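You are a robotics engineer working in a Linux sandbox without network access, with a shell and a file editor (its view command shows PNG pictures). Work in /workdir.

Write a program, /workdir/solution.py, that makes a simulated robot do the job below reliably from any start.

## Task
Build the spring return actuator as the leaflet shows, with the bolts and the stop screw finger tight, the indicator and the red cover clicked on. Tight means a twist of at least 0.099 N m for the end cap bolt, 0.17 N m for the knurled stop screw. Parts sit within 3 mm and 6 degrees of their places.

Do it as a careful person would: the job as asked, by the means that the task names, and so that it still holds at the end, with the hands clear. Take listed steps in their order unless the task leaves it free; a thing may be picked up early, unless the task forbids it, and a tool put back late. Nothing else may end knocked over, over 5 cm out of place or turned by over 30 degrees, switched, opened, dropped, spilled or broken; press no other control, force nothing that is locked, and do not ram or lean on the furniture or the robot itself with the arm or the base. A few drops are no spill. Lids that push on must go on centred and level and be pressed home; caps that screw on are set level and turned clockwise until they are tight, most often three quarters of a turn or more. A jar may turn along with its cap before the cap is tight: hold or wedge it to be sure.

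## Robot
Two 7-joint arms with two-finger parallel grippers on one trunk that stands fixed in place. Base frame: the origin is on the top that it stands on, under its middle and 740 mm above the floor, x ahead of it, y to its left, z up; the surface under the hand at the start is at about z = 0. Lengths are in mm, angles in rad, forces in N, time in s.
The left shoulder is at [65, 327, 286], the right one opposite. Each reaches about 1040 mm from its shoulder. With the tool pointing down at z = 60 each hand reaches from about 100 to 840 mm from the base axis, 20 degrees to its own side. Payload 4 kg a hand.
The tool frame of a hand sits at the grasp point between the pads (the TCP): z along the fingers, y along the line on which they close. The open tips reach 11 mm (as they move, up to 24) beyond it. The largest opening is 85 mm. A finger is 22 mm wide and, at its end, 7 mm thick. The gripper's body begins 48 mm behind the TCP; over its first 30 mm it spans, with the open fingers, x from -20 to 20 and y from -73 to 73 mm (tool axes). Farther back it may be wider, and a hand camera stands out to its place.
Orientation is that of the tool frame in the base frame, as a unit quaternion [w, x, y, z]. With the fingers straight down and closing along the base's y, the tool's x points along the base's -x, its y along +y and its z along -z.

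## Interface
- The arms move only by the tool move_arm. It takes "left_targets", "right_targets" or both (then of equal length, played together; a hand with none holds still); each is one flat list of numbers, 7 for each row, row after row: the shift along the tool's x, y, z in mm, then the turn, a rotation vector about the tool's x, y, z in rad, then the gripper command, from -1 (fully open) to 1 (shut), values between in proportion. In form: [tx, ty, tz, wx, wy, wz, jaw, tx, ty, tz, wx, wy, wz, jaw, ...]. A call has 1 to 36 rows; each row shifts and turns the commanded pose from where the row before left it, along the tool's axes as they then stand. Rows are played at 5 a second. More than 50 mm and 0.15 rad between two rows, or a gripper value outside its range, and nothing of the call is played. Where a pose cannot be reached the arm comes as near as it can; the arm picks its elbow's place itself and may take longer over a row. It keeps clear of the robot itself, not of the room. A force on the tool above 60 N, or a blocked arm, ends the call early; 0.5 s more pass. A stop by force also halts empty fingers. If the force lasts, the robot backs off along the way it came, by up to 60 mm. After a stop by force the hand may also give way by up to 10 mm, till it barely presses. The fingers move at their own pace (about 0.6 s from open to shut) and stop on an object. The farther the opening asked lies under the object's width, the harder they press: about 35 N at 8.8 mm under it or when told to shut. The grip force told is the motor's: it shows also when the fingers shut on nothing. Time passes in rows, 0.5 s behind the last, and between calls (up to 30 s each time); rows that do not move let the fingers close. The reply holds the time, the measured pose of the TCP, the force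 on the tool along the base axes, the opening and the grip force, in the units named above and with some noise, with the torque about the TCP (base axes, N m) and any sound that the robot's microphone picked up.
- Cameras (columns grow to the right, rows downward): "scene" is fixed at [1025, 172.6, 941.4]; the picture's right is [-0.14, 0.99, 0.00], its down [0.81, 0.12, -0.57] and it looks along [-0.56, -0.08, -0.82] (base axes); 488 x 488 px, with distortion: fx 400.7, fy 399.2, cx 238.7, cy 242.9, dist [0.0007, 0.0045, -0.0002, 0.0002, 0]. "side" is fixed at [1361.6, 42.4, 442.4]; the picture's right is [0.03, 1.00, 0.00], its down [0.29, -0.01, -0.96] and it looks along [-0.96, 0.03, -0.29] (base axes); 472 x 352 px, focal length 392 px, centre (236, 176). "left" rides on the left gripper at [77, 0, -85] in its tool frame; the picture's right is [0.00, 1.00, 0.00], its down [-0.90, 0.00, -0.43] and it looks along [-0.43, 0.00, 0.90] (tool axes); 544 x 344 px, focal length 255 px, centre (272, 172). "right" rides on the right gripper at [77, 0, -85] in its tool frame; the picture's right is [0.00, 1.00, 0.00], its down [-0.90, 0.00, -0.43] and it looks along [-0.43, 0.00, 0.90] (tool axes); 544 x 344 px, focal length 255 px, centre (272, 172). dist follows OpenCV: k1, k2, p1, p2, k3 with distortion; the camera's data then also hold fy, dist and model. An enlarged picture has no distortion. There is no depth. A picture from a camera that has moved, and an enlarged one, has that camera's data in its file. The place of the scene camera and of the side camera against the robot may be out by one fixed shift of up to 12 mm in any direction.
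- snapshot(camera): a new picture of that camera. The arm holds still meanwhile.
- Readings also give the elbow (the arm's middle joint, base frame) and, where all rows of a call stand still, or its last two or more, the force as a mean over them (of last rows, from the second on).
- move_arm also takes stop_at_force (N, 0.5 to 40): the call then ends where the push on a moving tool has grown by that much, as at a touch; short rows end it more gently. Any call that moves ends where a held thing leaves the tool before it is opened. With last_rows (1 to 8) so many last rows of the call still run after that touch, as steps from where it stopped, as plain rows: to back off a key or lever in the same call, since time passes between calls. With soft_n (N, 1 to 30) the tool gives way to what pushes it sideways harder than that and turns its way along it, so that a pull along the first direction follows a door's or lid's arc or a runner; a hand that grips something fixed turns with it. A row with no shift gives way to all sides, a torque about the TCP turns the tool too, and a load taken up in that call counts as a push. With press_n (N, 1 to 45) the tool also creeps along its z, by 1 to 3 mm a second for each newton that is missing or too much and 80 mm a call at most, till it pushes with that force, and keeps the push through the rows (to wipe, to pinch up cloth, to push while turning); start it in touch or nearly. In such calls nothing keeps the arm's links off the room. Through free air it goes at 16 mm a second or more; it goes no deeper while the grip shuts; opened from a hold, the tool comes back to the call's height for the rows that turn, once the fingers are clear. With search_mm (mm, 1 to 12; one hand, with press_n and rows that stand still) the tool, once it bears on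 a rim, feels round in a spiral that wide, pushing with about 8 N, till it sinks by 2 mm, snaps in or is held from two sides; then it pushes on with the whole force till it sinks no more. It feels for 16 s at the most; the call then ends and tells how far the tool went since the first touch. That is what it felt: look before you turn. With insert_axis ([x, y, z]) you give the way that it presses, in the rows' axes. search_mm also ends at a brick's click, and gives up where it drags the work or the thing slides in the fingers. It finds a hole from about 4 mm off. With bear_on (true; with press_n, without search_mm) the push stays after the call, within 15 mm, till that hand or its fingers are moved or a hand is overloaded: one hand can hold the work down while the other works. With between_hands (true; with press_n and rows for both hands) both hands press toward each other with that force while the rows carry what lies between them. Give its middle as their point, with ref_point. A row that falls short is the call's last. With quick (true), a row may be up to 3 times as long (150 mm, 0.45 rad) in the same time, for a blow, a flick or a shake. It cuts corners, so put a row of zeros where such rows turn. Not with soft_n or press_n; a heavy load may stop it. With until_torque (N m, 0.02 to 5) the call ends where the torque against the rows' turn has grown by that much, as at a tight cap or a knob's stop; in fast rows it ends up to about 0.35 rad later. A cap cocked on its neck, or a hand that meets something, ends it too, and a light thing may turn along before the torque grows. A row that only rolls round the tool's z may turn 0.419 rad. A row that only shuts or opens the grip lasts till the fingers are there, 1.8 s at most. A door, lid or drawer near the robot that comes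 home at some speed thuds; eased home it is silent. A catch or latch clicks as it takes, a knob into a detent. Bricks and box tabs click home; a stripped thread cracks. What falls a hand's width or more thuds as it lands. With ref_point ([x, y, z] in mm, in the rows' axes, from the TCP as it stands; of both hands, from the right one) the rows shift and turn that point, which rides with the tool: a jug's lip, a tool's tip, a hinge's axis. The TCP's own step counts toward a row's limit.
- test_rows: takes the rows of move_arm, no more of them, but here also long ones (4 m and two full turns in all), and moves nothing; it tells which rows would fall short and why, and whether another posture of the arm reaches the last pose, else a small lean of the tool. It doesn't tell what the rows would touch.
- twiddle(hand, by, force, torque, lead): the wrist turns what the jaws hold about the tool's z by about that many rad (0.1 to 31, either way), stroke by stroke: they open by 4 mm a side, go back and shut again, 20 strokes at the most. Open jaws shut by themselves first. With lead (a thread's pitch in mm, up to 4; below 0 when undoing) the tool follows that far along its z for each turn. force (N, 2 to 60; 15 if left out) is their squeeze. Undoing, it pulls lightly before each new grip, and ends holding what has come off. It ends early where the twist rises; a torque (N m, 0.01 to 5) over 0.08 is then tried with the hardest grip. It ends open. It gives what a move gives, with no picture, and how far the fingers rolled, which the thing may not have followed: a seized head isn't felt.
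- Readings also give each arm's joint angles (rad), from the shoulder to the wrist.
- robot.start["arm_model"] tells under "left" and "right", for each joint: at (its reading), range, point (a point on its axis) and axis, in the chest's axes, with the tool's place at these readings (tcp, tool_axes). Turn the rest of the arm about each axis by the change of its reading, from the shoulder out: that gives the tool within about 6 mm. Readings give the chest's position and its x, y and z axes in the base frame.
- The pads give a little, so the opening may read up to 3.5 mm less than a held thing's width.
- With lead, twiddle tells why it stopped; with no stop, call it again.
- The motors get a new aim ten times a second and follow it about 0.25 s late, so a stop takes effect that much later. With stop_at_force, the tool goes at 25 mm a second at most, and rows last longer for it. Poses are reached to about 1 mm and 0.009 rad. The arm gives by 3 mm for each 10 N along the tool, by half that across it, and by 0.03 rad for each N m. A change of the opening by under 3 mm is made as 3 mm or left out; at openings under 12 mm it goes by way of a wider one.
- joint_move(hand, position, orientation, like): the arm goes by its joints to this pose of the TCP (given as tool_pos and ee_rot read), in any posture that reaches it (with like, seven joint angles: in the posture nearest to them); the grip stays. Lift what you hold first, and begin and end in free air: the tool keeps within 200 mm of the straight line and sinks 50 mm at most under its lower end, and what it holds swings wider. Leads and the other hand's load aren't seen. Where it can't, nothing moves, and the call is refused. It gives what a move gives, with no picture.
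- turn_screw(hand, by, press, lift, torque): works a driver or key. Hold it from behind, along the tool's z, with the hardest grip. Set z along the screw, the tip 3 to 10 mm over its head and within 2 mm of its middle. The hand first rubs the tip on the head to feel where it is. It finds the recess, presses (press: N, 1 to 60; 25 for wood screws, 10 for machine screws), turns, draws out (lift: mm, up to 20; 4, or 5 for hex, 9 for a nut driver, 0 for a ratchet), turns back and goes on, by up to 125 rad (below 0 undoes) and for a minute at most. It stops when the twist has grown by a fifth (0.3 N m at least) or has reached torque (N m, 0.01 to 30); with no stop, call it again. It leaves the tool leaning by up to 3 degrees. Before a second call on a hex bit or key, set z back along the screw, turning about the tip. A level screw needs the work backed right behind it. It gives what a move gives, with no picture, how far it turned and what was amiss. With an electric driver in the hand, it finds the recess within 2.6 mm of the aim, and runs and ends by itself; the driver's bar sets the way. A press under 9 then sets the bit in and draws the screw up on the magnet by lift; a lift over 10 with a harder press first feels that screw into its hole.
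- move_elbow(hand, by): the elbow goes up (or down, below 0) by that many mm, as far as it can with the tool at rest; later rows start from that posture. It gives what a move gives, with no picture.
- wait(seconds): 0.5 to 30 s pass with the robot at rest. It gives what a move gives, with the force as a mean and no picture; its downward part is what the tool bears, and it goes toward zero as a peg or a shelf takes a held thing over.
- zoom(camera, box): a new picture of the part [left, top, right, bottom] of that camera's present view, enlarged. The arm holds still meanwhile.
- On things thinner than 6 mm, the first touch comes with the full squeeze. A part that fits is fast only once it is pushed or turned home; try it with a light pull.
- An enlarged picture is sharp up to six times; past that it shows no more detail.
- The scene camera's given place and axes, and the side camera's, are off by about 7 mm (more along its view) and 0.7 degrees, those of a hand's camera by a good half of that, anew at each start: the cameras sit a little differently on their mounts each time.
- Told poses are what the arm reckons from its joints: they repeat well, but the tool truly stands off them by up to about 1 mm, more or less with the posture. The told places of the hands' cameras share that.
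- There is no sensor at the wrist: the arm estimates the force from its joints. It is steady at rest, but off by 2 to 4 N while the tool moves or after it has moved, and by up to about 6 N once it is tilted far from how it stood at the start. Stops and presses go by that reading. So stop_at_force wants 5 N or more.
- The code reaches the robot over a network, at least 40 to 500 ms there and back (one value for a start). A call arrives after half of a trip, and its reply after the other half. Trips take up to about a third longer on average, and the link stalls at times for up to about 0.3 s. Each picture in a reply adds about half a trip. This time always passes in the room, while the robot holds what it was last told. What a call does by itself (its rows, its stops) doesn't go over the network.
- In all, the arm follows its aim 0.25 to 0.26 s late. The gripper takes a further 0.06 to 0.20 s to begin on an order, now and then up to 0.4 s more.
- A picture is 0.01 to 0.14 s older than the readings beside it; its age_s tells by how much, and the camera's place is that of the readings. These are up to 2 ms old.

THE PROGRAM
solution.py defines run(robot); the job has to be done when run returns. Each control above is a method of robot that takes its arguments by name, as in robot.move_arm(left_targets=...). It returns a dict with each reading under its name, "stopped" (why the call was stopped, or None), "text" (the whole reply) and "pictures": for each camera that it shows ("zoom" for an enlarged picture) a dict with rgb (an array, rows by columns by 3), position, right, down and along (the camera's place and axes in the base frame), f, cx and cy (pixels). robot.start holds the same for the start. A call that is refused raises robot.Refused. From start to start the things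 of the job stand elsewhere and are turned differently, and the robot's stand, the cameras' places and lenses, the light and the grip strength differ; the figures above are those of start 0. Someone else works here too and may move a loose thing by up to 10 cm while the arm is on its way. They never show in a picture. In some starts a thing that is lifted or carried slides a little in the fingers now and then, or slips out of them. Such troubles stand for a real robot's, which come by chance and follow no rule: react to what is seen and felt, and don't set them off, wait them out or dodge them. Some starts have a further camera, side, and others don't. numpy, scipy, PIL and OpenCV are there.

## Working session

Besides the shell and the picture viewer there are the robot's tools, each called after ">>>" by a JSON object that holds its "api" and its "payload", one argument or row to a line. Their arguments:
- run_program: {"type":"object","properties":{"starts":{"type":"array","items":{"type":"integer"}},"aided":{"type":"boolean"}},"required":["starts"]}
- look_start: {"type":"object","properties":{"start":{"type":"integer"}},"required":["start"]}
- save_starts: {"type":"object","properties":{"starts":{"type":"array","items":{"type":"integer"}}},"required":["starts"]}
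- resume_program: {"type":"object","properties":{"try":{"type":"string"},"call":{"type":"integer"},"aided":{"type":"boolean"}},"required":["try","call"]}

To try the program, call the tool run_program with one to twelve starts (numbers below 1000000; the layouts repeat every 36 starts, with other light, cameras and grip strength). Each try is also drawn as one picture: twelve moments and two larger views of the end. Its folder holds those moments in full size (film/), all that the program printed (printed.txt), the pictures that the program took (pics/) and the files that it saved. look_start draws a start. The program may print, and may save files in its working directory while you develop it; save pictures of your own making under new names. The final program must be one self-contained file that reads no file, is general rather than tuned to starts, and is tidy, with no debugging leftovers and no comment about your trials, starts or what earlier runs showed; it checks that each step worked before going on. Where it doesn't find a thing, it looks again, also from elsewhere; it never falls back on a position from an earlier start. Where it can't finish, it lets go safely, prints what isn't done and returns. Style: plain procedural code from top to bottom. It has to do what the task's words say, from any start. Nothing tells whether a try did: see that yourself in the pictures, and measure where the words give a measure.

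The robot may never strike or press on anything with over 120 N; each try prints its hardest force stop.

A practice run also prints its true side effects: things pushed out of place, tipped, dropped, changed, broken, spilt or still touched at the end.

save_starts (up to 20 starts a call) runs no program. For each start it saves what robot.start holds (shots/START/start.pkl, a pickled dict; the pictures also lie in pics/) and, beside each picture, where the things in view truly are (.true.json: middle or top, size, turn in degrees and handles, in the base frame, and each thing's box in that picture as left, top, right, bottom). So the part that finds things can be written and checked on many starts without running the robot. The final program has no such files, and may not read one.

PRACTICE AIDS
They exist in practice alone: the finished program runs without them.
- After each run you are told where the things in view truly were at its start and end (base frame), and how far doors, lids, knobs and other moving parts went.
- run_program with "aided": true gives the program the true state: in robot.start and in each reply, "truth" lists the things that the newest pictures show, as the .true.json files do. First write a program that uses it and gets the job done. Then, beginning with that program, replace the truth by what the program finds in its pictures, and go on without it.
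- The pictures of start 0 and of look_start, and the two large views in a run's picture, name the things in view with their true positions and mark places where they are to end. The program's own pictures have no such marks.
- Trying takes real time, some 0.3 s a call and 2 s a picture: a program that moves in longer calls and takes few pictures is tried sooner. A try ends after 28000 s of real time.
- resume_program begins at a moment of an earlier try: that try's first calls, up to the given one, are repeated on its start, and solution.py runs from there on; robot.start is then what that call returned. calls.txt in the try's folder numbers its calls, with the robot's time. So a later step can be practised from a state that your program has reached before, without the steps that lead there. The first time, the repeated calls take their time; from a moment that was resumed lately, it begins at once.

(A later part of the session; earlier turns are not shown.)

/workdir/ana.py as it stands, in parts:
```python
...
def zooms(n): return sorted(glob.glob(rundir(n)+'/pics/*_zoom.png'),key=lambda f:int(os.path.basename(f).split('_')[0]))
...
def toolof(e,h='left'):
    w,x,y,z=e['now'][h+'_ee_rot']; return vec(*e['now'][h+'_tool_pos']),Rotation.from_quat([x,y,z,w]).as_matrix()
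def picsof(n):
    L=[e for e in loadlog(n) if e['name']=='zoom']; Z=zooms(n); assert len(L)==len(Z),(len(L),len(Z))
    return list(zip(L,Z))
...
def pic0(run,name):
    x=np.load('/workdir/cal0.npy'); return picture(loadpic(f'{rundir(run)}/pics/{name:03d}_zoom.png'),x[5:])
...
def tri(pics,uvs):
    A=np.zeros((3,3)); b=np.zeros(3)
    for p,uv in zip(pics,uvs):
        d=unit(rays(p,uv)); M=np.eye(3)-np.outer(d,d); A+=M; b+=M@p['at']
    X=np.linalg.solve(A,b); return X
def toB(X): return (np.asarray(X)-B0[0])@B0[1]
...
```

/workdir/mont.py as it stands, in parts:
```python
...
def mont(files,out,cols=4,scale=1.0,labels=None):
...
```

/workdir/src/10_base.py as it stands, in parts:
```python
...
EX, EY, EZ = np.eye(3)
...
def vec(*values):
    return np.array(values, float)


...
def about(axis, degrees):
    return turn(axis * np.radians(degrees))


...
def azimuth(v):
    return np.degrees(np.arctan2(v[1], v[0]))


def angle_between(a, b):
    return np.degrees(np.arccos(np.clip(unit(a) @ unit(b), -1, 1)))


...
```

```bash
cd /workdir; cat ana.py; cat cal0.py; cat tab.py; cat mont.py
```

```text
import pickle,json,glob,os,numpy as np,cv2
from PIL import Image
import sol
from sol import *
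np.set_printoptions(precision=2, suppress=True, linewidth=200)
def rundir(n,start=None): return sorted(glob.glob(f'/workdir/runs/{n:03d}_*'))[0] if isinstance(n,int) else n
def loadlog(n): return pickle.load(open(rundir(n)+'/log.pkl','rb'))
def zooms(n): return sorted(glob.glob(rundir(n)+'/pics/*_zoom.png'),key=lambda f:int(os.path.basename(f).split('_')[0]))
def loadpic(f):
    p={k:(np.array(v) if isinstance(v,list) else v) for k,v in json.load(open(f[:-4]+'.json')).items()}
    p['rgb']=np.array(Image.open(f).convert('RGB')); return p
def toolof(e,h='left'):
    w,x,y,z=e['now'][h+'_ee_rot']; return vec(*e['now'][h+'_tool_pos']),Rotation.from_quat([x,y,z,w]).as_matrix()
def picsof(n):
    L=[e for e in loadlog(n) if e['name']=='zoom']; Z=zooms(n); assert len(L)==len(Z),(len(L),len(Z))
    return list(zip(L,Z))
def draw(pic,items,k=2,crop=None,color=(0,255,0),blockers=()):
    im=cv2.resize(np.clip(pic['rgb'],0,255).astype(np.uint8),None,fx=k,fy=k,interpolation=cv2.INTER_CUBIC)
    for form,pose in items:
        p,t=outline(form,pose,pic,blockers)
        if len(p)==0: continue
        uv=(project(pic,p@pose[1].T+pose[0])+0.5)*k-0.5
        for u,v in uv: cv2.circle(im,(int(round(u*16)),int(round(v*16))),12,color,-1,cv2.LINE_AA,4)
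    if crop: im=im[crop[1]*k:crop[3]*k,crop[0]*k:crop[2]*k]
    return Image.fromarray(im)
def ortho(pic,pose,lo,hi,ppm,z=0,grid=5):
    "rectified view of plane z in the frame pose, with ticks"
    xs=np.arange(lo[0],hi[0],1/ppm); ys=np.arange(hi[1],lo[1],-1/ppm)
    P=np.dstack([*np.meshgrid(xs,ys),np.full((len(ys),len(xs)),z)])
    im=np.clip(sample(pic['rgb'],project(pic,P@pose[1].T+pose[0])),0,255).astype(np.uint8).copy()
    for x in np.arange(np.ceil(lo[0]/grid)*grid,hi[0],grid):
        u=int(round((x-lo[0])*ppm))
        for y in np.arange(np.ceil(lo[1]/grid)*grid,hi[1],grid):
            v=int(round((hi[1]-y)*ppm)); cv2.circle(im,(u,v),1,(255,0,255),-1)
            if u<grid*ppm and y%(2*grid)==0: cv2.putText(im,f'{y:g}',(0,v),0,0.4,(0,255,0))
        if x%(2*grid)==0: cv2.putText(im,f'{x:g}',(u-8,im.shape[0]-3),0,0.4,(0,255,0))
    return Image.fromarray(im)
from mont import mont
def pic0(run,name):
    x=np.load('/workdir/cal0.npy'); return picture(loadpic(f'{rundir(run)}/pics/{name:03d}_zoom.png'),x[5:])
B0=(vec(364.87,201.35,0),about(EZ,45))
def inB(p,R=np.eye(3)): return compose(B0,(vec(*p),R))
def tri(pics,uvs):
    A=np.zeros((3,3)); b=np.zeros(3)
    for p,uv in zip(pics,uvs):
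        d=unit(rays(p,uv)); M=np.eye(3)-np.outer(d,d); A+=M; b+=M@p['at']
    X=np.linalg.solve(A,b); return X
def toB(X): return (np.asarray(X)-B0[0])@B0[1]
def rzmap(pics,c,rs,zs,form=None,pose=None):
    a=np.linspace(0,2*np.pi,72,endpoint=False); out=np.zeros((len(zs),len(rs)))
    T=np.column_stack([-np.sin(a),np.cos(a),0*a])
    for i,z in enumerate(zs):
        X=np.stack([c[0]+rs[:,None]*np.cos(a),c[1]+rs[:,None]*np.sin(a),np.full((len(rs),72),z)],-1).reshape(-1,3)
        for p in pics:
            uv,n,_=traced(p,(np.zeros(3),np.eye(3)),X,np.tile(T,(len(rs),1)))
            out[i]+=np.maximum(agreement(p,uv,n,1),0).reshape(len(rs),72).mean(1)/len(pics)
    mx=ndimage.maximum_filter(out,(9,5)); pk=sorted([(round(out[i,j],2),round(float(rs[j]),1),round(float(zs[i]),1)) for i,j in zip(*np.nonzero(out==mx))],reverse=True)
    return [tuple(map(float,p)) for p in pk[:10]]
from ana import *
def holes_obs(Z,B):
    pics=[picture(loadpic(f)) for f in Z]; obs=[]
    for p in pics:
        g=p['rgb'].mean(2); o=[]
        lab,n=ndimage.label(g<110); cs=[]
        for i,sl in enumerate(ndimage.find_objects(lab)):
            m=lab[sl]==i+1
            if 30<m.sum()<900: cs.append(np.array(ndimage.center_of_mass(m))[::-1]+(sl[1].start,sl[0].start))
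        cs=np.array(cs)
        for a in (0,90,180,270):
            uv=project(p,B+51*heading(a)); o.append(cs[np.argmin(np.linalg.norm(cs-uv,axis=1))])
        obs.append(np.array(o))
    return pics,obs
def ba(Z,B=vec(365,201,149),rad=None,verbose=False):
    pics,obs=holes_obs(Z,B)
    def res(x):
        r=[]
        for p,o in zip(pics,obs):
            place_camera(p,x[5:11]); r.append(project(p,np.array([x[:3]+(rad or x[4])*heading(a+x[3]) for a in (0,90,180,270)]))-o)
        return np.ravel(r)
    s=least_squares(res,np.r_[B,0,51,np.zeros(6)],loss='cauchy',f_scale=0.7,x_scale=np.r_[np.ones(8),.01,.01,.01]) if 0 else least_squares(res,np.r_[B,0,51,np.zeros(6)],loss='soft_l1',f_scale=0.3)
    if verbose: print(s.x[:8],s.x[8:]*1000,np.median(np.abs(res(s.x))))
    return s.x
if __name__=='__main__':
    for Z in (zooms(6)[:8],zooms(4)[:6],zooms(6)[:8]+zooms(4)[:6]):
        ba(Z,verbose=True); x=ba(Z,rad=36*2**.5,verbose=True)
    np.save('cal0.npy',x)
import json,glob,pickle,numpy as np
for s in range(20):
    T={}
    for f in glob.glob(f'shots/{s}/pics/*.true.json'):
        for t in json.load(open(f))['things']:
            T[(t['name'],tuple(t['centre']))]=t
    d=pickle.load(open(f'shots/{s}/start.pkl','rb'))
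    p=[t for t in T.values() if t['name']=='actuator pinion'][0]
    a=np.radians(p['yaw']);R=np.array([[np.cos(a),np.sin(a)],[-np.sin(a),np.cos(a)]])
    print('==',s,list(d['pictures']),'L',d['left_tool_pos'],'R',d['right_tool_pos'],'pinion',p['centre'],p['yaw'], 'scene',d['pictures']['scene']['position'], d['chest position'])
    o=[]
    for k in sorted(T):
        t=T[k]
        q=R@(np.array(t['centre'][:2])-p['centre'][:2])
        if t['name'] in ('actuator piston','actuator end cap') or s<2 or t['name'] not in ('actuator pinion','pinion bush','thrust collar','return spring','end cap seal','sealing washer','indicator cap','end cap bolt'):
            o.append(f"{t['name'][-8:]}({q[0]:.0f},{q[1]:.0f},{t['centre'][2]:.0f}) y{t['yaw']-p['yaw']:.0f} t{t['tilt']} {t['size'] if s<1 or 'scre' in t['name'] or 'cover' in t['name'] else ''}")
    print('   ','; '.join(o))
import sys
from PIL import Image, ImageDraw
def mont(files,out,cols=4,scale=1.0,labels=None):
    ims=[Image.open(f).convert('RGB') if isinstance(f,str) else f for f in files]
    w=int(max(i.width for i in ims)*scale);h=int(max(i.height for i in ims)*scale)
    rows=(len(ims)+cols-1)//cols
    M=Image.new('RGB',(w*cols,h*rows))
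    for k,i in enumerate(ims):
        j=i.resize((int(i.width*scale),int(i.height*scale)),Image.LANCZOS) if scale!=1 else i.copy()
        l=labels[k] if labels else (files[k][-28:] if isinstance(files[k],str) else '')
        d=ImageDraw.Draw(j); d.rectangle((0,0,6*len(l)+4,12),fill=(0,0,0)); d.text((2,0),l,fill=(255,255,0))
        M.paste(j,((k%cols)*w,(k//cols)*h))
    M.save(out)
if __name__=='__main__':
    mont(sys.argv[4:],sys.argv[1],int(sys.argv[2]),float(sys.argv[3]))
```

```bash
cd /workdir; ls start0/pics v runs runs/*/ | head -150; python3 tab.py | cut -c1-330
```

```text
runs:
002_start0
003_start0
004_start0
005_start0
006_start0
007_start0
008_start0

runs/002_start0/:
calls.txt
film
film.png
pics
printed.txt
solution.py

runs/003_start0/:
calls.txt
film
film.png
pics
printed.txt
solution.py

runs/004_start0/:
calls.txt
film
film.png
pics
printed.txt
solution.py

runs/005_start0/:
calls.txt
film
film.png
pics
printed.txt
solution.py

runs/006_start0/:
calls.txt
film
film.png
log.pkl
pics
printed.txt
solution.py

runs/007_start0/:
calls.txt
film
film.png
log.pkl
pics
printed.txt
solution.py

runs/008_start0/:
calls.txt
film
film.png
log.pkl
pics
printed.txt
solution.py

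start0/pics:
000_left.json
000_left.png
000_right.json
000_right.png
000_scene.json
000_scene.png
000_side.json
000_side.png

v:
a.png
b.png
== 0 ['scene', 'right', 'left', 'side'] L [426.4, 337.3, 327.8] R [373.2, -41.3, 345.4] pinion [573.0, 219.0, 19.0] 45.0 scene [1025.   172.6  941.4] [-0.0, 0.0, 285.6]
     end cap(-127,-20,26) y-83 t0 [96.0, 96.0, 51.0]; r pinion(0,0,19) y0 t90 [26.0, 26.0, 122.0]; r piston(-300,38,51) y29 t0 [74.0, 74.0, 83.0]; cap bolt(-12,190,34) y0 t0 [13.0, 15.0, 60.0]; cap bolt(34,191,34) y0 t0 [13.0, 15.0, 60.0]; cap seal(-460,156,17) y0 t0 [88.0, 88.0, 4.0]; ator cap(164,0,25) y0 t90 [37.0, 37.0, 16.0
== 1 ['scene', 'right', 'left', 'side'] L [380.6, 258.8, 364.3] R [376.1, -14.0, 350.8] pinion [573.0, 149.0, 19.0] 45.0 scene [1556.8 -598.6 1462.9] [-0.1, -0.2, 285.8]
     end cap(-269,305,26) y-208 t0 ; r pinion(0,0,19) y0 t90 ; r piston(-122,-3,18) y-218 t45 ; cap bolt(-12,190,34) y0 t0 ; cap bolt(33,190,34) y0 t0 ; cap seal(-460,155,17) y0 t0 ; ator cap(164,0,25) y0 t90 ; ion bush(57,6,23) y0 t90 ; n spring(-368,257,19) y-183 t0 ; n spring(-304,171,19) y-45 t0 ; n spring(-291,106,19) y123 
== 2 ['scene', 'right', 'left', 'side'] L [416.6, 492.1, 312.1] R [375.9, -4.6, 338.2] pinion [573.0, 219.0, 19.0] 45.0 scene [1671.4  243.4 1355. ] [-0.0, 0.0, 285.7]
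     end cap(-344,267,26) y-191 t0 ; r piston(-292,45,50) y108 t8 
== 3 ['scene', 'right', 'left', 'side'] L [422.1, 343.8, 355.8] R [373.4, -44.1, 323.5] pinion [608.0, 184.0, 19.0] 45.0 scene [1444.8  186.9 1567.6] [0.1, -0.0, 285.8]
     end cap(-303,115,26) y0 t0 ; r piston(-197,337,18) y18 t45 
== 4 ['scene', 'right', 'left', 'side'] L [449.3, 428.8, 365.7] R [376.3, -22.3, 343.8] pinion [573.0, 149.0, 19.0] 45.0 scene [1049.1  264.1  984.2] [0.0, 0.2, 285.8]
     end cap(-244,279,26) y-59 t0 ; r piston(-542,-74,18) y17 t45 
== 5 ['scene', 'right', 'left', 'side'] L [431.1, 519.4, 337.7] R [374.6, 27.7, 353.2] pinion [573.0, 219.0, 19.0] 45.0 scene [1414.   233.4 1043.9] [0.0, 0.1, 285.9]
     end cap(-246,297,26) y-99 t0 ; r piston(-283,-68,18) y-10 t45 
== 6 ['scene', 'right', 'left', 'side'] L [437.5, 487.4, 342.8] R [376.0, -4.5, 380.1] pinion [573.0, 149.0, 19.0] 45.0 scene [1120.7  142.9  887.4] [-0.1, -0.2, 285.9]
     end cap(-206,-35,26) y-222 t0 ; r piston(-289,281,18) y40 t45 
== 7 ['scene', 'right', 'left', 'side'] L [408.7, 357.1, 406.0] R [457.9, -41.6, 369.1] pinion [573.0, 149.0, 19.0] 45.0 scene [1150.1  220.5  864.1] [-0.0, -0.1, 285.7]
     end cap(-166,306,26) y-168 t0 ; r piston(-413,-93,18) y123 t45 
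== 8 ['scene', 'right', 'left', 'side'] L [442.3, 444.5, 325.5] R [374.4, 35.7, 313.2] pinion [573.0, 219.0, 19.0] 45.0 scene [1522.6  123.2  931.4] [0.1, 0.2, 285.9]
     end cap(-165,-63,26) y-203 t0 ; r piston(-648,114,18) y-65 t45 
== 9 ['scene', 'right', 'left', 'side'] L [387.4, 381.1, 411.5] R [375.1, -26.1, 397.7] pinion [573.0, 219.0, 19.0] 45.0 scene [1226.8  352.3 1197. ] [-0.2, 0.1, 285.9]
     end cap(-337,166,26) y-3 t0 ; r piston(-110,-5,18) y-216 t45 
== 10 ['scene', 'right', 'left', 'side'] L [459.3, 427.0, 380.3] R [452.7, -75.0, 381.9] pinion [573.0, 148.0, 19.0] 45.0 scene [1488.2  246.2  975.2] [0.1, -0.1, 286.0]
     end cap(-183,303,26) y-25 t0 ; r piston(-449,36,28) y-17 t45 
== 11 ['scene', 'right', 'left', 'side'] L [399.5, 483.2, 408.5] R [370.5, 64.4, 288.3] pinion [573.0, 219.0, 19.0] 45.0 scene [ 498.8 -431.1  980.1] [-0.0, -0.1, 285.7]
     end cap(-197,299,26) y-22 t0 ; r piston(-332,140,18) y-67 t45 
== 12 ['scene', 'right', 'left', 'side'] L [445.0, 441.8, 381.1] R [373.5, 45.1, 288.5] pinion [573.0, 219.0, 19.0] 45.0 scene [1026.6  233.4  904.6] [-0.1, 0.1, 285.8]
     end cap(-216,16,26) y-103 t0 ; r piston(-358,-40,29) y-67 t66 
== 13 ['scene', 'right', 'left', 'side'] L [392.3, 240.2, 370.2] R [458.4, -38.9, 369.5] pinion [573.0, 149.0, 19.0] 45.0 scene [1258.7  352.8 1251.4] [0.1, -0.1, 285.9]
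     end cap(-224,305,26) y-73 t0 ; r piston(-344,74,46) y123 t9 
== 14 ['scene', 'right', 'left', 'side'] L [399.0, 369.5, 372.4] R [375.2, -36.7, 333.1] pinion [573.0, 148.0, 19.0] 45.0 scene [1256.2 -135.7  679.3] [-0.0, -0.0, 285.6]
     end cap(-332,228,26) y68 t0 ; r piston(-340,-93,18) y-89 t45 
== 15 ['scene', 'right', 'left', 'side'] L [457.3, 293.6, 349.5] R [372.1, -56.2, 315.1] pinion [573.0, 149.0, 19.0] 45.0 scene [ 463.3 -859.5 1202.5] [0.0, -0.0, 285.9]
     end cap(-234,-84,26) y-178 t0 ; r piston(-292,84,18) y-23 t45 
== 16 ['scene', 'right', 'left', 'side'] L [413.3, 499.0, 333.2] R [373.5, 42.9, 366.4] pinion [573.0, 219.0, 19.0] 45.0 scene [973.3 512.9 865.1] [0.1, 0.2, 285.8]
     end cap(-490,-77,26) y-5 t0 ; r piston(-146,-35,18) y-3 t45 
== 17 ['scene', 'right', 'left', 'side'] L [449.1, 447.3, 414.7] R [376.3, -4.7, 316.5] pinion [573.0, 149.0, 19.0] 45.0 scene [999.3 304.  943.6] [-0.2, -0.1, 285.9]
     end cap(-120,11,26) y-7 t0 ; r piston(-167,262,18) y119 t45 
== 18 ['scene', 'right', 'left', 'side'] L [400.8, 367.4, 353.1] R [376.0, -13.4, 323.6] pinion [573.0, 219.0, 19.0] 45.0 scene [1116.7  182.8  904.7] [0.2, 0.1, 285.6]
     end cap(-139,-46,26) y-81 t0 ; r piston(-345,64,47) y71 t11 
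== 19 ['scene', 'right', 'left', 'side'] L [410.9, 473.4, 415.9] R [375.2, -26.7, 307.9] pinion [608.0, 184.0, 19.0] 45.0 scene [1077.1  390.9  944.3] [-0.3, 0.3, 285.9]
     end cap(-329,177,26) y-95 t0 ; r piston(-104,8,29) y-47 t66 
```

View /workdir/start0/pics/000_scene.png

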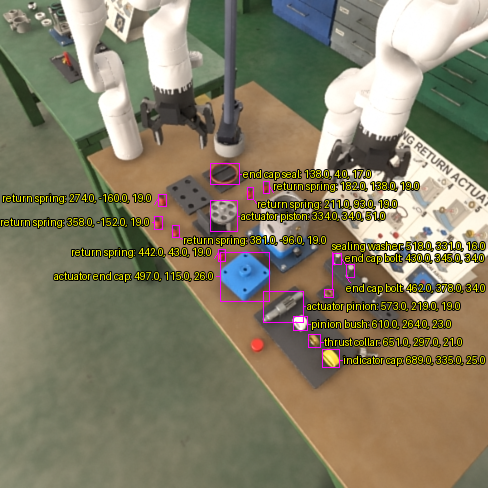

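```bash
cd /workdir; python3 -c "
from ana import *
for e,f in picsof(7): print(e['n'],f[-14:],toB(toolof(e)[0]).round(0), round(azimuth(toolof(e)[1][:,0])), round(angle_between(toolof(e)[1][:,2],-EZ)))
Z=zooms(7); mont(Z,'v/a.png',4,0.7)
"; ls runs/005_start0/pics | grep png | tr '\n' ' '; ls runs/003_start0/pics | grep png| tr '\n' ' '; ls runs/002_start0/pics | grep png| tr '\n' ' '
```

```text
3 s/005_zoom.png [ 173. -205.  129.] -45 25
5 s/007_zoom.png [367. -47. 131.] -45 25
7 s/010_zoom.png [421. -53. 152.] 70 10
9 s/013_zoom.png [  32. -122.  126.] -45 25
11 s/015_zoom.png [-140.  -64.  176.] -45 25
13 s/018_zoom.png [ -36. -145.  143.] 20 40
15 s/020_zoom.png [-27. -96. 213.] 45 20
17 s/023_zoom.png [-240. -166.  179.] -100 30
19 s/026_zoom.png [-199. -189.  152.] -45 25
21 s/028_zoom.png [-252.  -58.  231.] -45 25
23 s/031_zoom.png [-292.   13.  142.] 0 5
25 s/033_zoom.png [-264.  -56.  147.] -20 20
27 s/036_zoom.png [193. -24. 136.] -45 30
29 s/038_zoom.png [ 199. -105.  104.] -45 35
31 s/041_zoom.png [130.  26. 372.] -45 10
33 s/043_zoom.png [282.  -2. 421.] -10 0
000_left.png 000_right.png 000_scene.png 000_side.png 001_zoom.png 002_zoom.png 003_zoom.png 004_zoom.png 005_zoom.png 006_zoom.png 007_zoom.png 008_zoom.png 009_zoom.png 010_zoom.png 014_zoom.png 017_zoom.png 019_zoom.png 021_zoom.png 024_zoom.png 026_zoom.png 028_zoom.png 031_zoom.png 033_zoom.png 035_zoom.png 039_zoom.png 041_zoom.png 043_zoom.png 046_zoom.png 048_zoom.png 050_zoom.png 052_zoom.png 055_zoom.png 000_left.png 000_right.png 000_scene.png 000_side.png 003_zoom.png 006_zoom.png 008_zoom.png 010_zoom.png 012_zoom.png 015_zoom.png 017_zoom.png 018_zoom.png 021_zoom.png 023_zoom.png 026_zoom.png 028_zoom.png 030_zoom.png 032_zoom.png 034_zoom.png 037_zoom.png 000_left.png 000_right.png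 000_scene.png 000_side.png 001_zoom.png 002_zoom.png 003_zoom.png 004_zoom.png 005_zoom.png 006_zoom.png 007_zoom.png 008_left.png 
```

View /workdir/v/a.png

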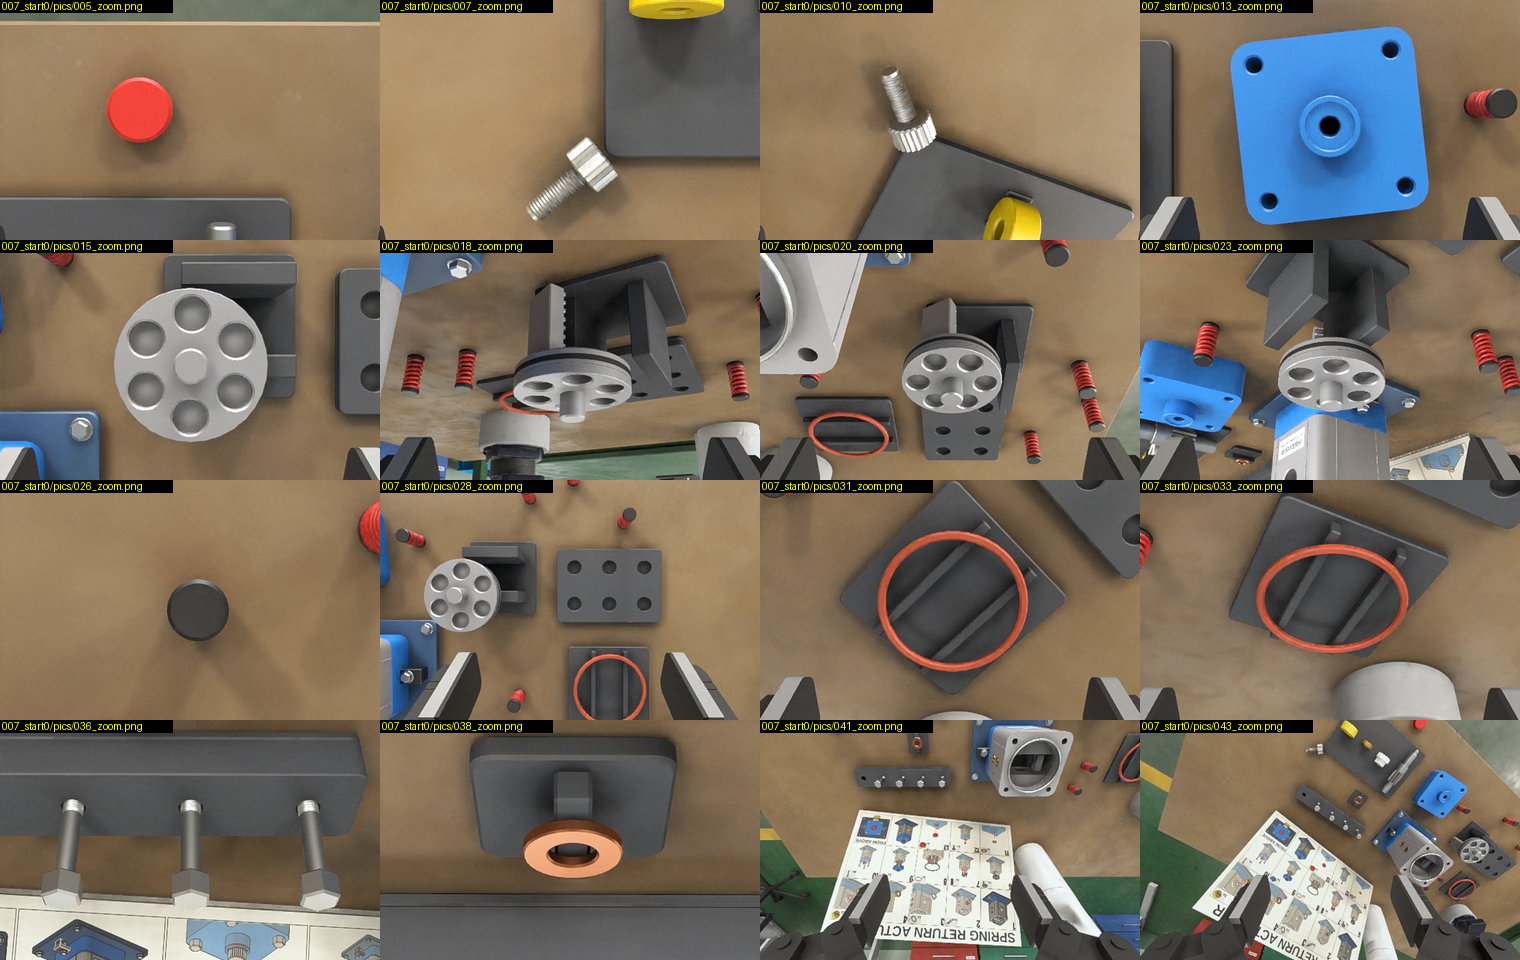

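```bash
cd /workdir; python3 -c "
from ana import *
ims=[Image.open(f'runs/007_start0/pics/{n:03d}_zoom.png').crop((140,0,420,290)).resize((840,870),Image.BICUBIC) for n in (18,20)]
mont(ims,'v/a.png',2,1)
"
```

```text
(no output)
```

View /workdir/v/a.png

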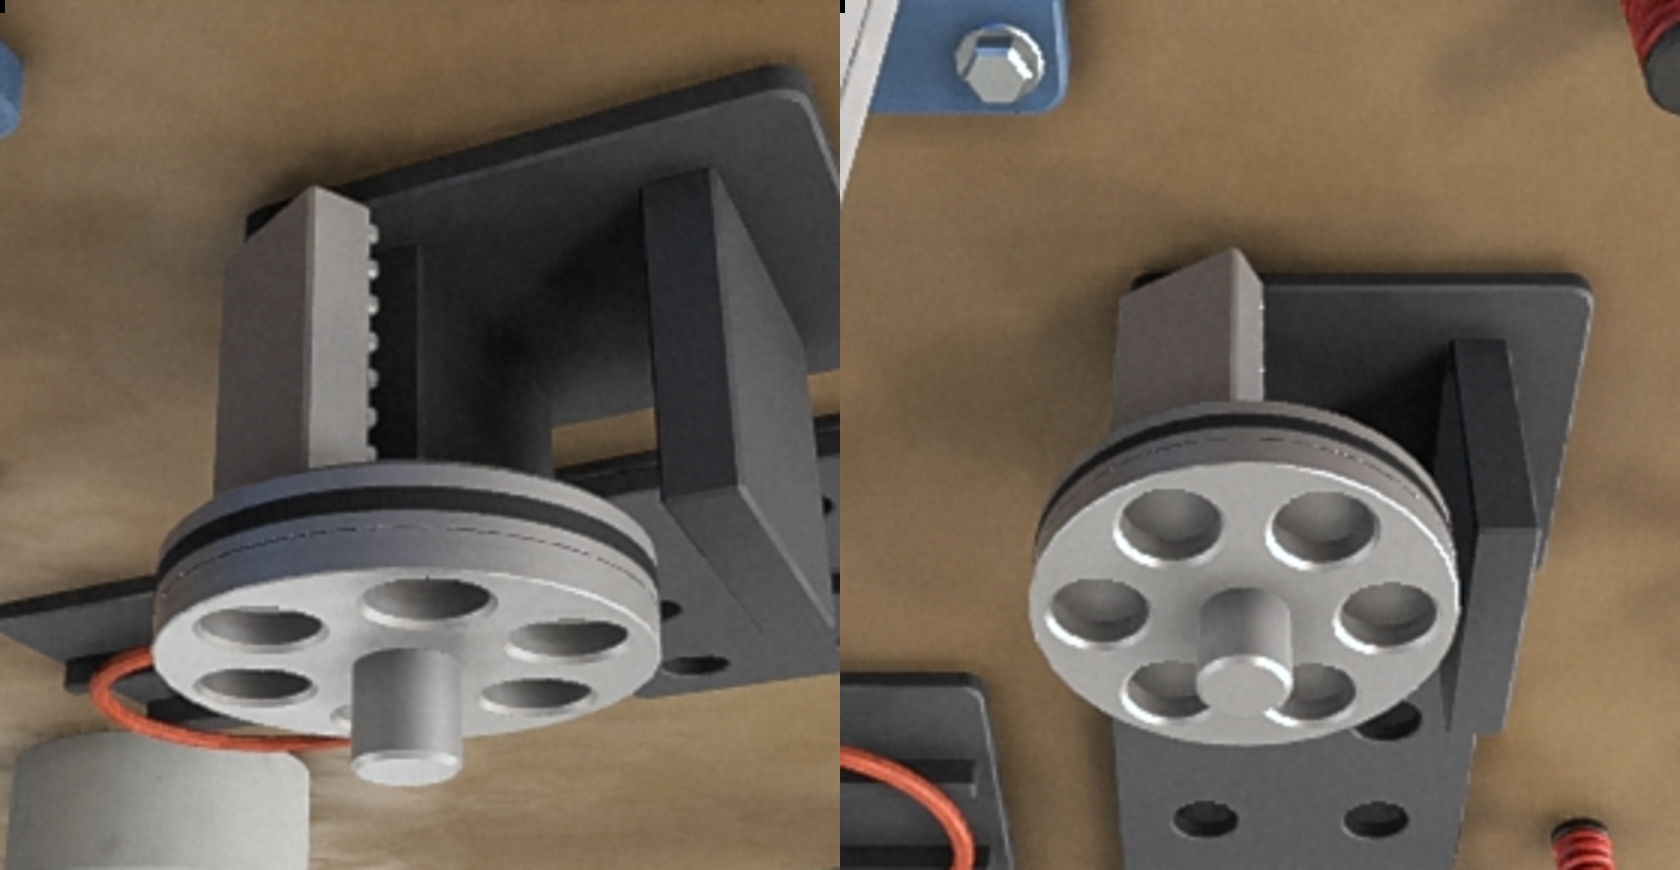

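```bash
cd /workdir; python3 -c "
from ana import *
P=[pic0(7,18),pic0(7,20)]
def c(u,v,k): return vec((u-840*k+0.5)/3-0.5+140,(v+0.5)/3-0.5)
pts={'corner':((314,185),(1236,247)),'left':((226,262),(1120,297)),'right':((371,208),(1261,282)),'boss':((406,768),(1243,688))}
X={}
for k,(a,b) in pts.items():
    X[k]=toB(tri(P,[c(*a,0),c(*b,1)])); print(k,X[k])
for k in X: 
    d=X[k]-X['boss']; print(k,d,(about(EZ,-29)@d),about(EZ,-59)@d)
"; cat start0/pics/000_scene.json | head -c 600; grep -A12 piston shots/1/pics/*scene.true.json | head -60
```

```text
corner [-110.66  -95.4     8.62]
left [-122.64  -73.12    8.83]
right [-119.34 -100.35    8.48]
boss [-140.37  -96.68   90.22]
corner [ 29.72   1.28 -81.6 ] [ 26.61 -13.28 -81.6 ] [ 16.41 -24.81 -81.6 ]
left [ 17.73  23.57 -81.4 ] [ 26.94  12.01 -81.4 ] [ 29.33  -3.06 -81.4 ]
right [ 21.04  -3.67 -81.75] [ 16.62 -13.41 -81.75] [  7.69 -19.92 -81.75]
boss [0. 0. 0.] [0. 0. 0.] [0. 0. 0.]
{"position": [1025.0, 172.6, 941.4], "right": [-0.1435, 0.9896, 0.0], "down": [0.814, 0.118, -0.5687], "along": [-0.5628, -0.0816, -0.8225], "f": 400.7, "cx": 238.7, "cy": 242.9, "fy": 399.2, "dist": [0.0007, 0.0045, -0.0002, 0.0002, 0], "model": "radial", "age_s": 0.056}{"time_s": 0.0, "things": [{"name": "actuator pinion", "centre": [573.0, 149.0, 19.0], "size": [26.0, 26.0, 122.0], "yaw": 45.0, "tilt": 90, "foot_top_z": [6.0, 32.0], "box": [209, 236, 219, 268]}, {"name": "pinion bush", "centre": [609.0, 194.0, 23.0], "size": [33.0, 33.0, 22.0], "yaw": 45.0, "tilt": 90, "foot_top_z": [6.0, 39.0], "box": [226, 246, 237, 257]}, {"name": "thrust collar", "centre": [650.0, 227.0, 21.0], "size": [29.0, 29.0, 8.0], "yaw": 45.0, "tilt": 90, "foot_top_z": [6.0, 35.0], "box": [243, 250, 252, 257]}, {"name": "actuator piston", "centre": [489.0, 61.0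, 18.0], "size": [74.0, 74.0, 83.0], "yaw": -173.0, "tilt": 45, "foot_top_z": [-37.0, 74.0], "box": [163, 239, 190, 262]}, {"name": "return spring", "centre": [467.0, -85.0, 19.0], "size": [16.0, 16.0, 38.0], "yaw": 127.0, "tilt": 0, "foot_top_z": [0.0, 38.0], "box": [132, 264, 139, 275]}, {"name": "return spring", "centre": [131.0, 71.0, 19.0], "size": [16.0, 16.0, 38.0], "yaw": -138.0, "tilt": 0, "foot_top_z": [0.0, 38.0], "box": [114, 187, 120, 198]}, {"name": "return spring", "centre": [315.0, -150.0, 19.0], "size": [16.0, 16.0, 38.0], "yaw": -86.0, "tilt": 0, "foot_top_z": [0.0, 38.0], "box": [88, 247, 95, 259]}, {"name": "return spring", "centre": [456.0, -124.0, 19.0], "size": [16.0, 16.0, 38.0], "yaw": 3.0, "tilt": 0, "foot_top_z": [0.0, 38.0], "box": [119, 269, 126, 280]}, {"name": "return spring", "centre": [292.0, 18.0, 19.0], "size": [16.0, 16.0, 38.0], "yaw": 168.0, "tilt": 0, "foot_top_z": [0.0, 38.0], "box": [128, 219, 134, 230]}, {"name": "return spring", "centre": [237.0, 55.0, 19.0], "size": [16.0, 16.0, 38.0], "yaw": 0.0, "tilt": 0, "foot_top_z": [0.0, 38.0], "box": [128, 205, 134, 216]}, {"name": "end cap seal", "centre": [138.0, -67.0, 17.0], "size": [88.0, 88.0, 4.0], "yaw": 45.0, "tilt": 0, "foot_top_z": [15.0, 19.0], "box": [71, 202, 98, 221]}, {"name": "actuator end cap", "centre": [167.0, 175.0, 26.0], "size": [96.0, 96.0, 51.0], "yaw": -163.0, "tilt": 0, "foot_top_z": [0.0, 52.0], "box": [129, 169, 165, 200]}, {"name": "sealing washer", "centre": [517.0, 260.0, 16.0], "size": [20.0, 20.0, 3.0], "yaw": 45.0, "tilt": 0, "foot_top_z": [14.0, 17.0], "box": [225, 224, 232, 230]}, {"name": "indicator cap", "centre": [689.0, 265.0, 25.0], "size": [37.0, 37.0, 16.0], "yaw": 45.0, "tilt": 90, "foot_top_z": [6.0, 43.0], "box": [259, 248, 270, 259]}, {"name":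 "end cap bolt", "centre": [430.0, 275.0, 34.0], "size": [13.0, 15.0, 60.0], "yaw": 45.0, "tilt": 0, "foot_top_z": [4.0, 64.0], "box": [213, 200, 217, 211]}, {"name": "end cap bolt", "centre": [462.0, 307.0, 34.0], "size": [13.0, 15.0, 60.0], "yaw": 45.0, "tilt": 0, "foot_top_z": [4.0, 64.0], "box": [226, 200, 230, 212]}]}
```

```bash
cd /workdir
python3 -c "
from ana import *
mont([f'shots/{s}/pics/'+sorted(f for f in os.listdir(f'shots/{s}/pics') if f.endswith('right.png'))[0] for s in range(20)],'v/a.png',4,0.75)
"
```

```text
(no output)
```

View /workdir/v/a.png

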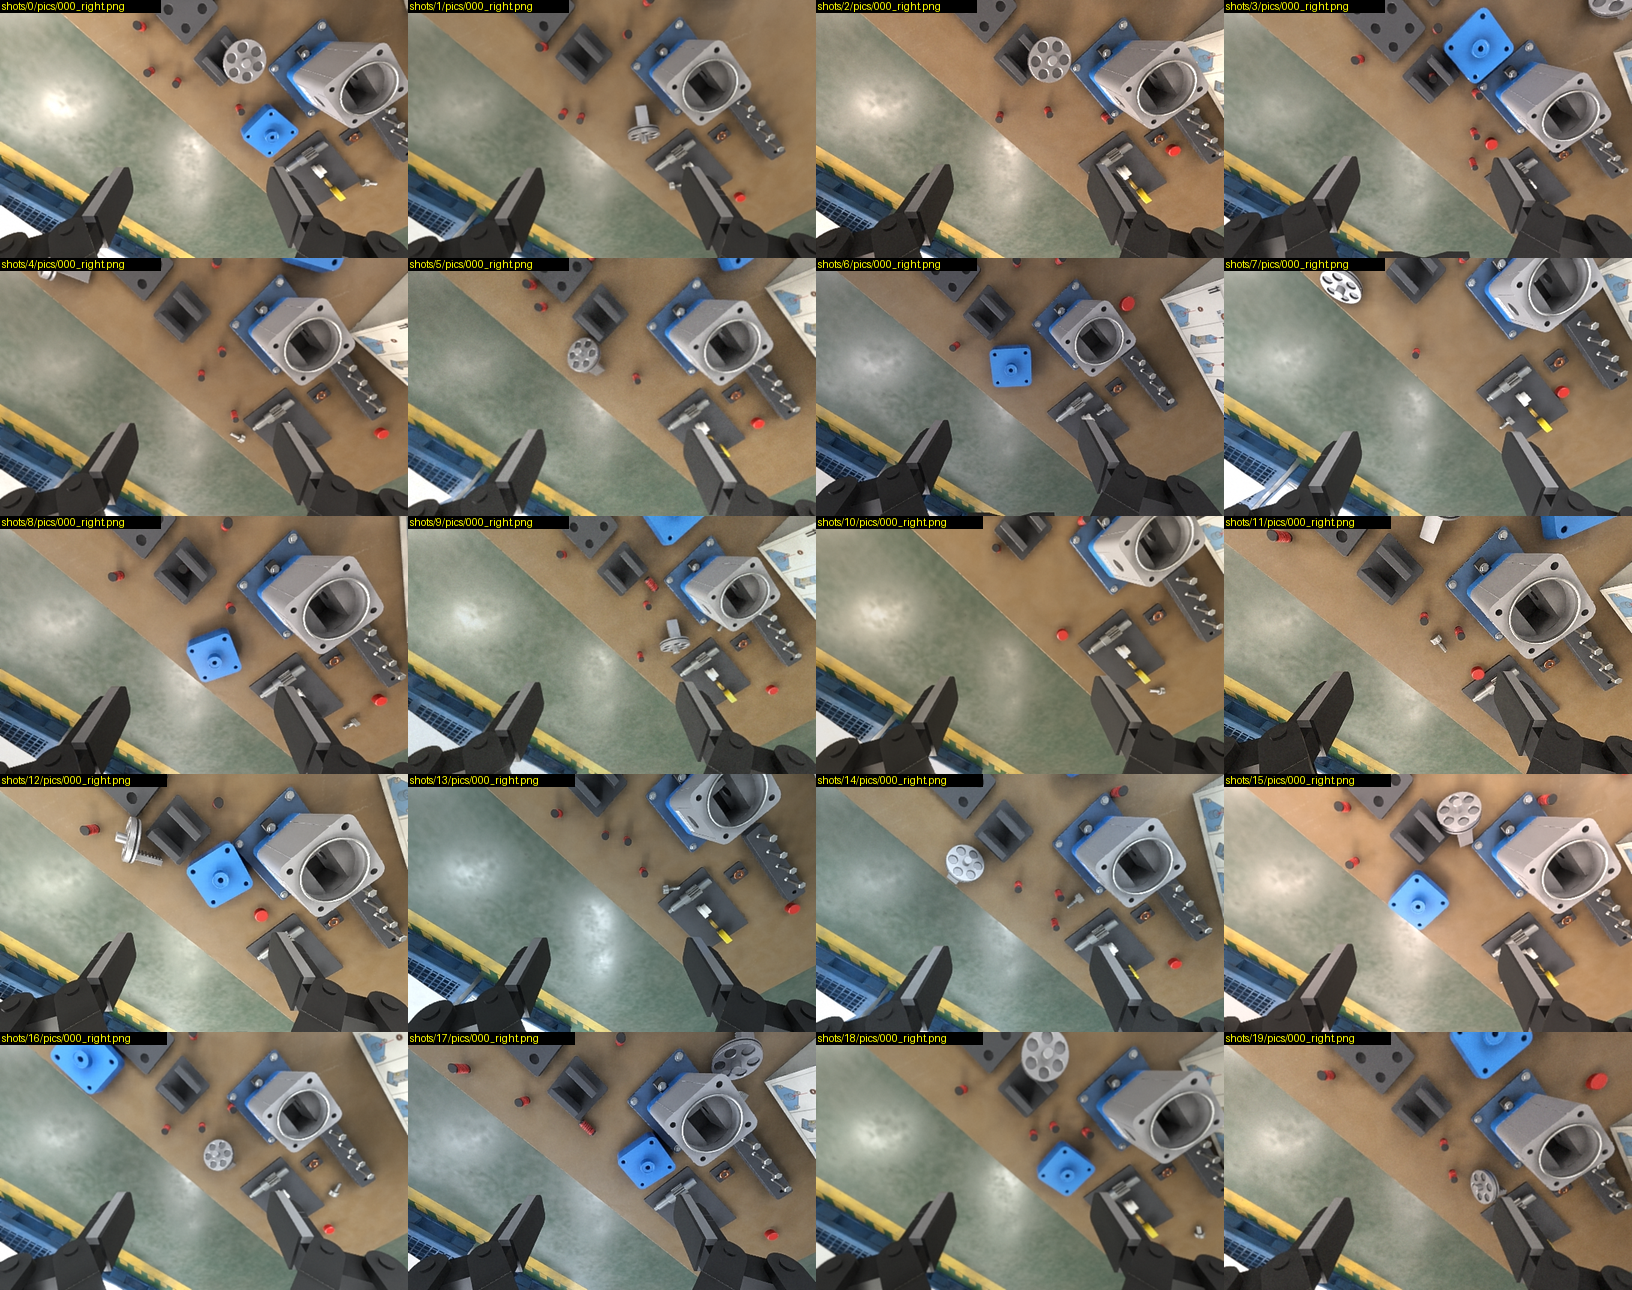

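```bash
cd /workdir; cat > truth.py <<'E'
import json,glob,numpy as np
def truth(s):
    T={}
    for f in glob.glob(f'/workdir/shots/{s}/pics/*.true.json'):
        for t in json.load(open(f))['things']: T[(t['name'],tuple(t['centre']))]=t
    T=list(T.values()); p=[t for t in T if t['name']=='actuator pinion'][0]
    a=np.radians(45);R=np.array([[np.cos(a),np.sin(a)],[-np.sin(a),np.cos(a)]])
    o=np.array(p['centre'][:2])-R.T@(160,-135)
    for t in T: t['B']=R@(np.array(t['centre'][:2])-o)
    return o,T
if __name__=='__main__':
  for s in range(20):
    o,T=truth(s)
    print(s,o.round(),' '.join(f"({t['B'][0]:.0f},{t['B'][1]:.0f},{t['centre'][2]:.0f}{'' if t['tilt']==0 else ' T%d'%t['tilt']})" for t in T if 'spring' in t['name']), '|',' '.join(f"{t['name'][9:12]}({t['B'][0]:.0f},{t['B'][1]:.0f},{t['centre'][2]:.0f} y{t['yaw']-45:.0f} T{t['tilt']})" for t in T if t['name'] in('actuator piston','actuator end cap')))
  print(set(t['name'] for s in range(20) for t in truth(s)[1]))
E
python3 truth.py; python3 -c "
from ana import *
mont([f'shots/{s}/pics/'+sorted(f for f in os.listdir(f'shots/{s}/pics') if f.endswith('left.png'))[0] for s in range(20)],'v/a.png',4,0.75)
"
```

```text
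0 [364. 201.] (-254,-245,19) (-174,84,19) (-185,32,19) (-199,-222,19) (-57,-167,19) (-319,-192,19) | pis(-140,-97,51 y29 T0) end(33,-155,26 y-83 T0)
1 [364. 131.] (-80,-226,19) (-208,122,19) (-234,-164,19) (-116,-245,19) (-131,-29,19) (-144,36,19) | pis(38,-138,18 y-218 T45) end(-109,170,26 y-208 T0)
2 [364. 201.] (-421,-168,19) (-393,-43,19) (-112,-245,19) (-42,-159,19) (-85,153,19) (63,-75,19) | pis(-132,-90,50 y108 T8) end(-184,132,26 y-191 T0)
3 [399. 166.] (-72,-76,19) (-219,-52,19) (-1,-136,19) (-288,-199,19) (62,-192,19) (-162,-117,25) | pis(-37,202,18 y18 T45) end(-143,-20,26 y0 T0)
4 [364. 131.] (-180,-8,19) (-449,-21,19) (-53,-114,19) (-145,49,19) (-45,-184,19) (94,-204,19) | pis(-382,-209,18 y17 T45) end(-84,144,26 y-59 T0)
5 [364. 201.] (-175,90,19) (-9,-158,19) (-249,-53,19) (-260,-190,19) (-299,-172,19) (-218,3,19) | pis(-123,-203,18 y-10 T45) end(-86,162,26 y-99 T0)
6 [364. 131.] (-425,38,19) (-387,24,19) (-175,-230,19) (-474,-56,19) (-132,61,19) (-190,-4,19) | pis(-129,146,18 y40 T45) end(-46,-170,26 y-222 T0)
7 [364. 131.] (-53,-238,19) (-138,62,19) (-115,-41,19) (-256,-50,19) (-382,-8,19) (-207,54,19) | pis(-253,-228,18 y123 T45) end(-6,171,26 y-168 T0)
8 [364. 201.] (-250,-210,19) (-172,-112,25) (-172,51,19) (-259,117,19) (-58,-102,19) (-168,-13,19) | pis(-488,-21,18 y-65 T45) end(-5,-198,26 y-203 T0)
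9 [364. 201.] (-66,-131,19) (-94,-92,8 T90) (-283,-191,19) (31,-238,19) (-462,-6,19) (-191,131,19) | pis(50,-140,18 y-216 T45) end(-177,31,26 y-3 T0)
10 [364. 130.] (-176,69,19) (-90,-25,19) (-442,-91,19) (-436,-192,19) (-179,-184,19) (-375,-230,19) | pis(-289,-99,28 y-17 T45) end(-23,168,26 y-25 T0)
11 [364. 201.] (7,-106,19) (-161,96,19) (-415,-21,19) (-322,-200,19) (-206,183,19) (-64,-134,19) | pis(-172,5,18 y-67 T45) end(-37,164,26 y-22 T0)
12 [364. 201.] (-411,7,19) (-276,-222,19) (-209,91,19) (-148,-37,19) (-251,-49,19) (26,79,19) | pis(-198,-175,29 y-67 T66) end(-56,-119,26 y-103 T0)
13 [364. 131.] (-87,-177,19) (33,-173,19) (-46,-151,19) (-400,-118,19) (-188,-217,19) (-402,-83,19) | pis(-184,-61,46 y123 T9) end(-64,170,26 y-73 T0)
14 [364. 130.] (-407,-170,19) (65,-182,19) (13,-127,19) (-66,-177,19) (-66,79,19) (-451,-90,19) | pis(-180,-228,18 y-89 T45) end(-172,93,26 y68 T0)
15 [364. 131.] (-223,-252,19) (-293,-182,19) (-198,96,19) (-412,23,19) (-423,-31,19) (-52,74,19) | pis(-132,-51,18 y-23 T45) end(-74,-219,26 y-178 T0)
16 [364. 201.] (-112,93,19) (-74,-151,19) (-213,-33,19) (-56,-73,19) (-148,126,19) (-129,-213,19) | pis(14,-170,18 y-3 T45) end(-330,-212,26 y-5 T0)
17 [364. 131.] (-153,170,19) (-341,-240,19) (-141,70,19) (-102,-162,8 T90) (-166,-3,19) (-227,-209,19) | pis(-7,127,18 y119 T45) end(40,-124,26 y-7 T0)
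18 [364. 201.] (-72,-134,19) (-420,-59,19) (-445,-193,19) (-253,-213,19) (-90,-177,19) (-13,-93,19) | pis(-185,-71,47 y71 T11) end(21,-181,26 y-81 T0)
19 [399. 166.] (-324,-197,19) (-13,-174,19) (-448,-83,19) (-83,-137,19) (-110,125,19) (-171,125,19) | pis(56,-127,29 y-47 T66) end(-169,42,26 y-95 T0)
{'actuator end cap', 'pinion bush', 'actuator pinion', 'indicator cap', 'return spring', 'end cap bolt', 'sealing washer', 'actuator piston', 'thrust collar', 'end cap seal'}
```

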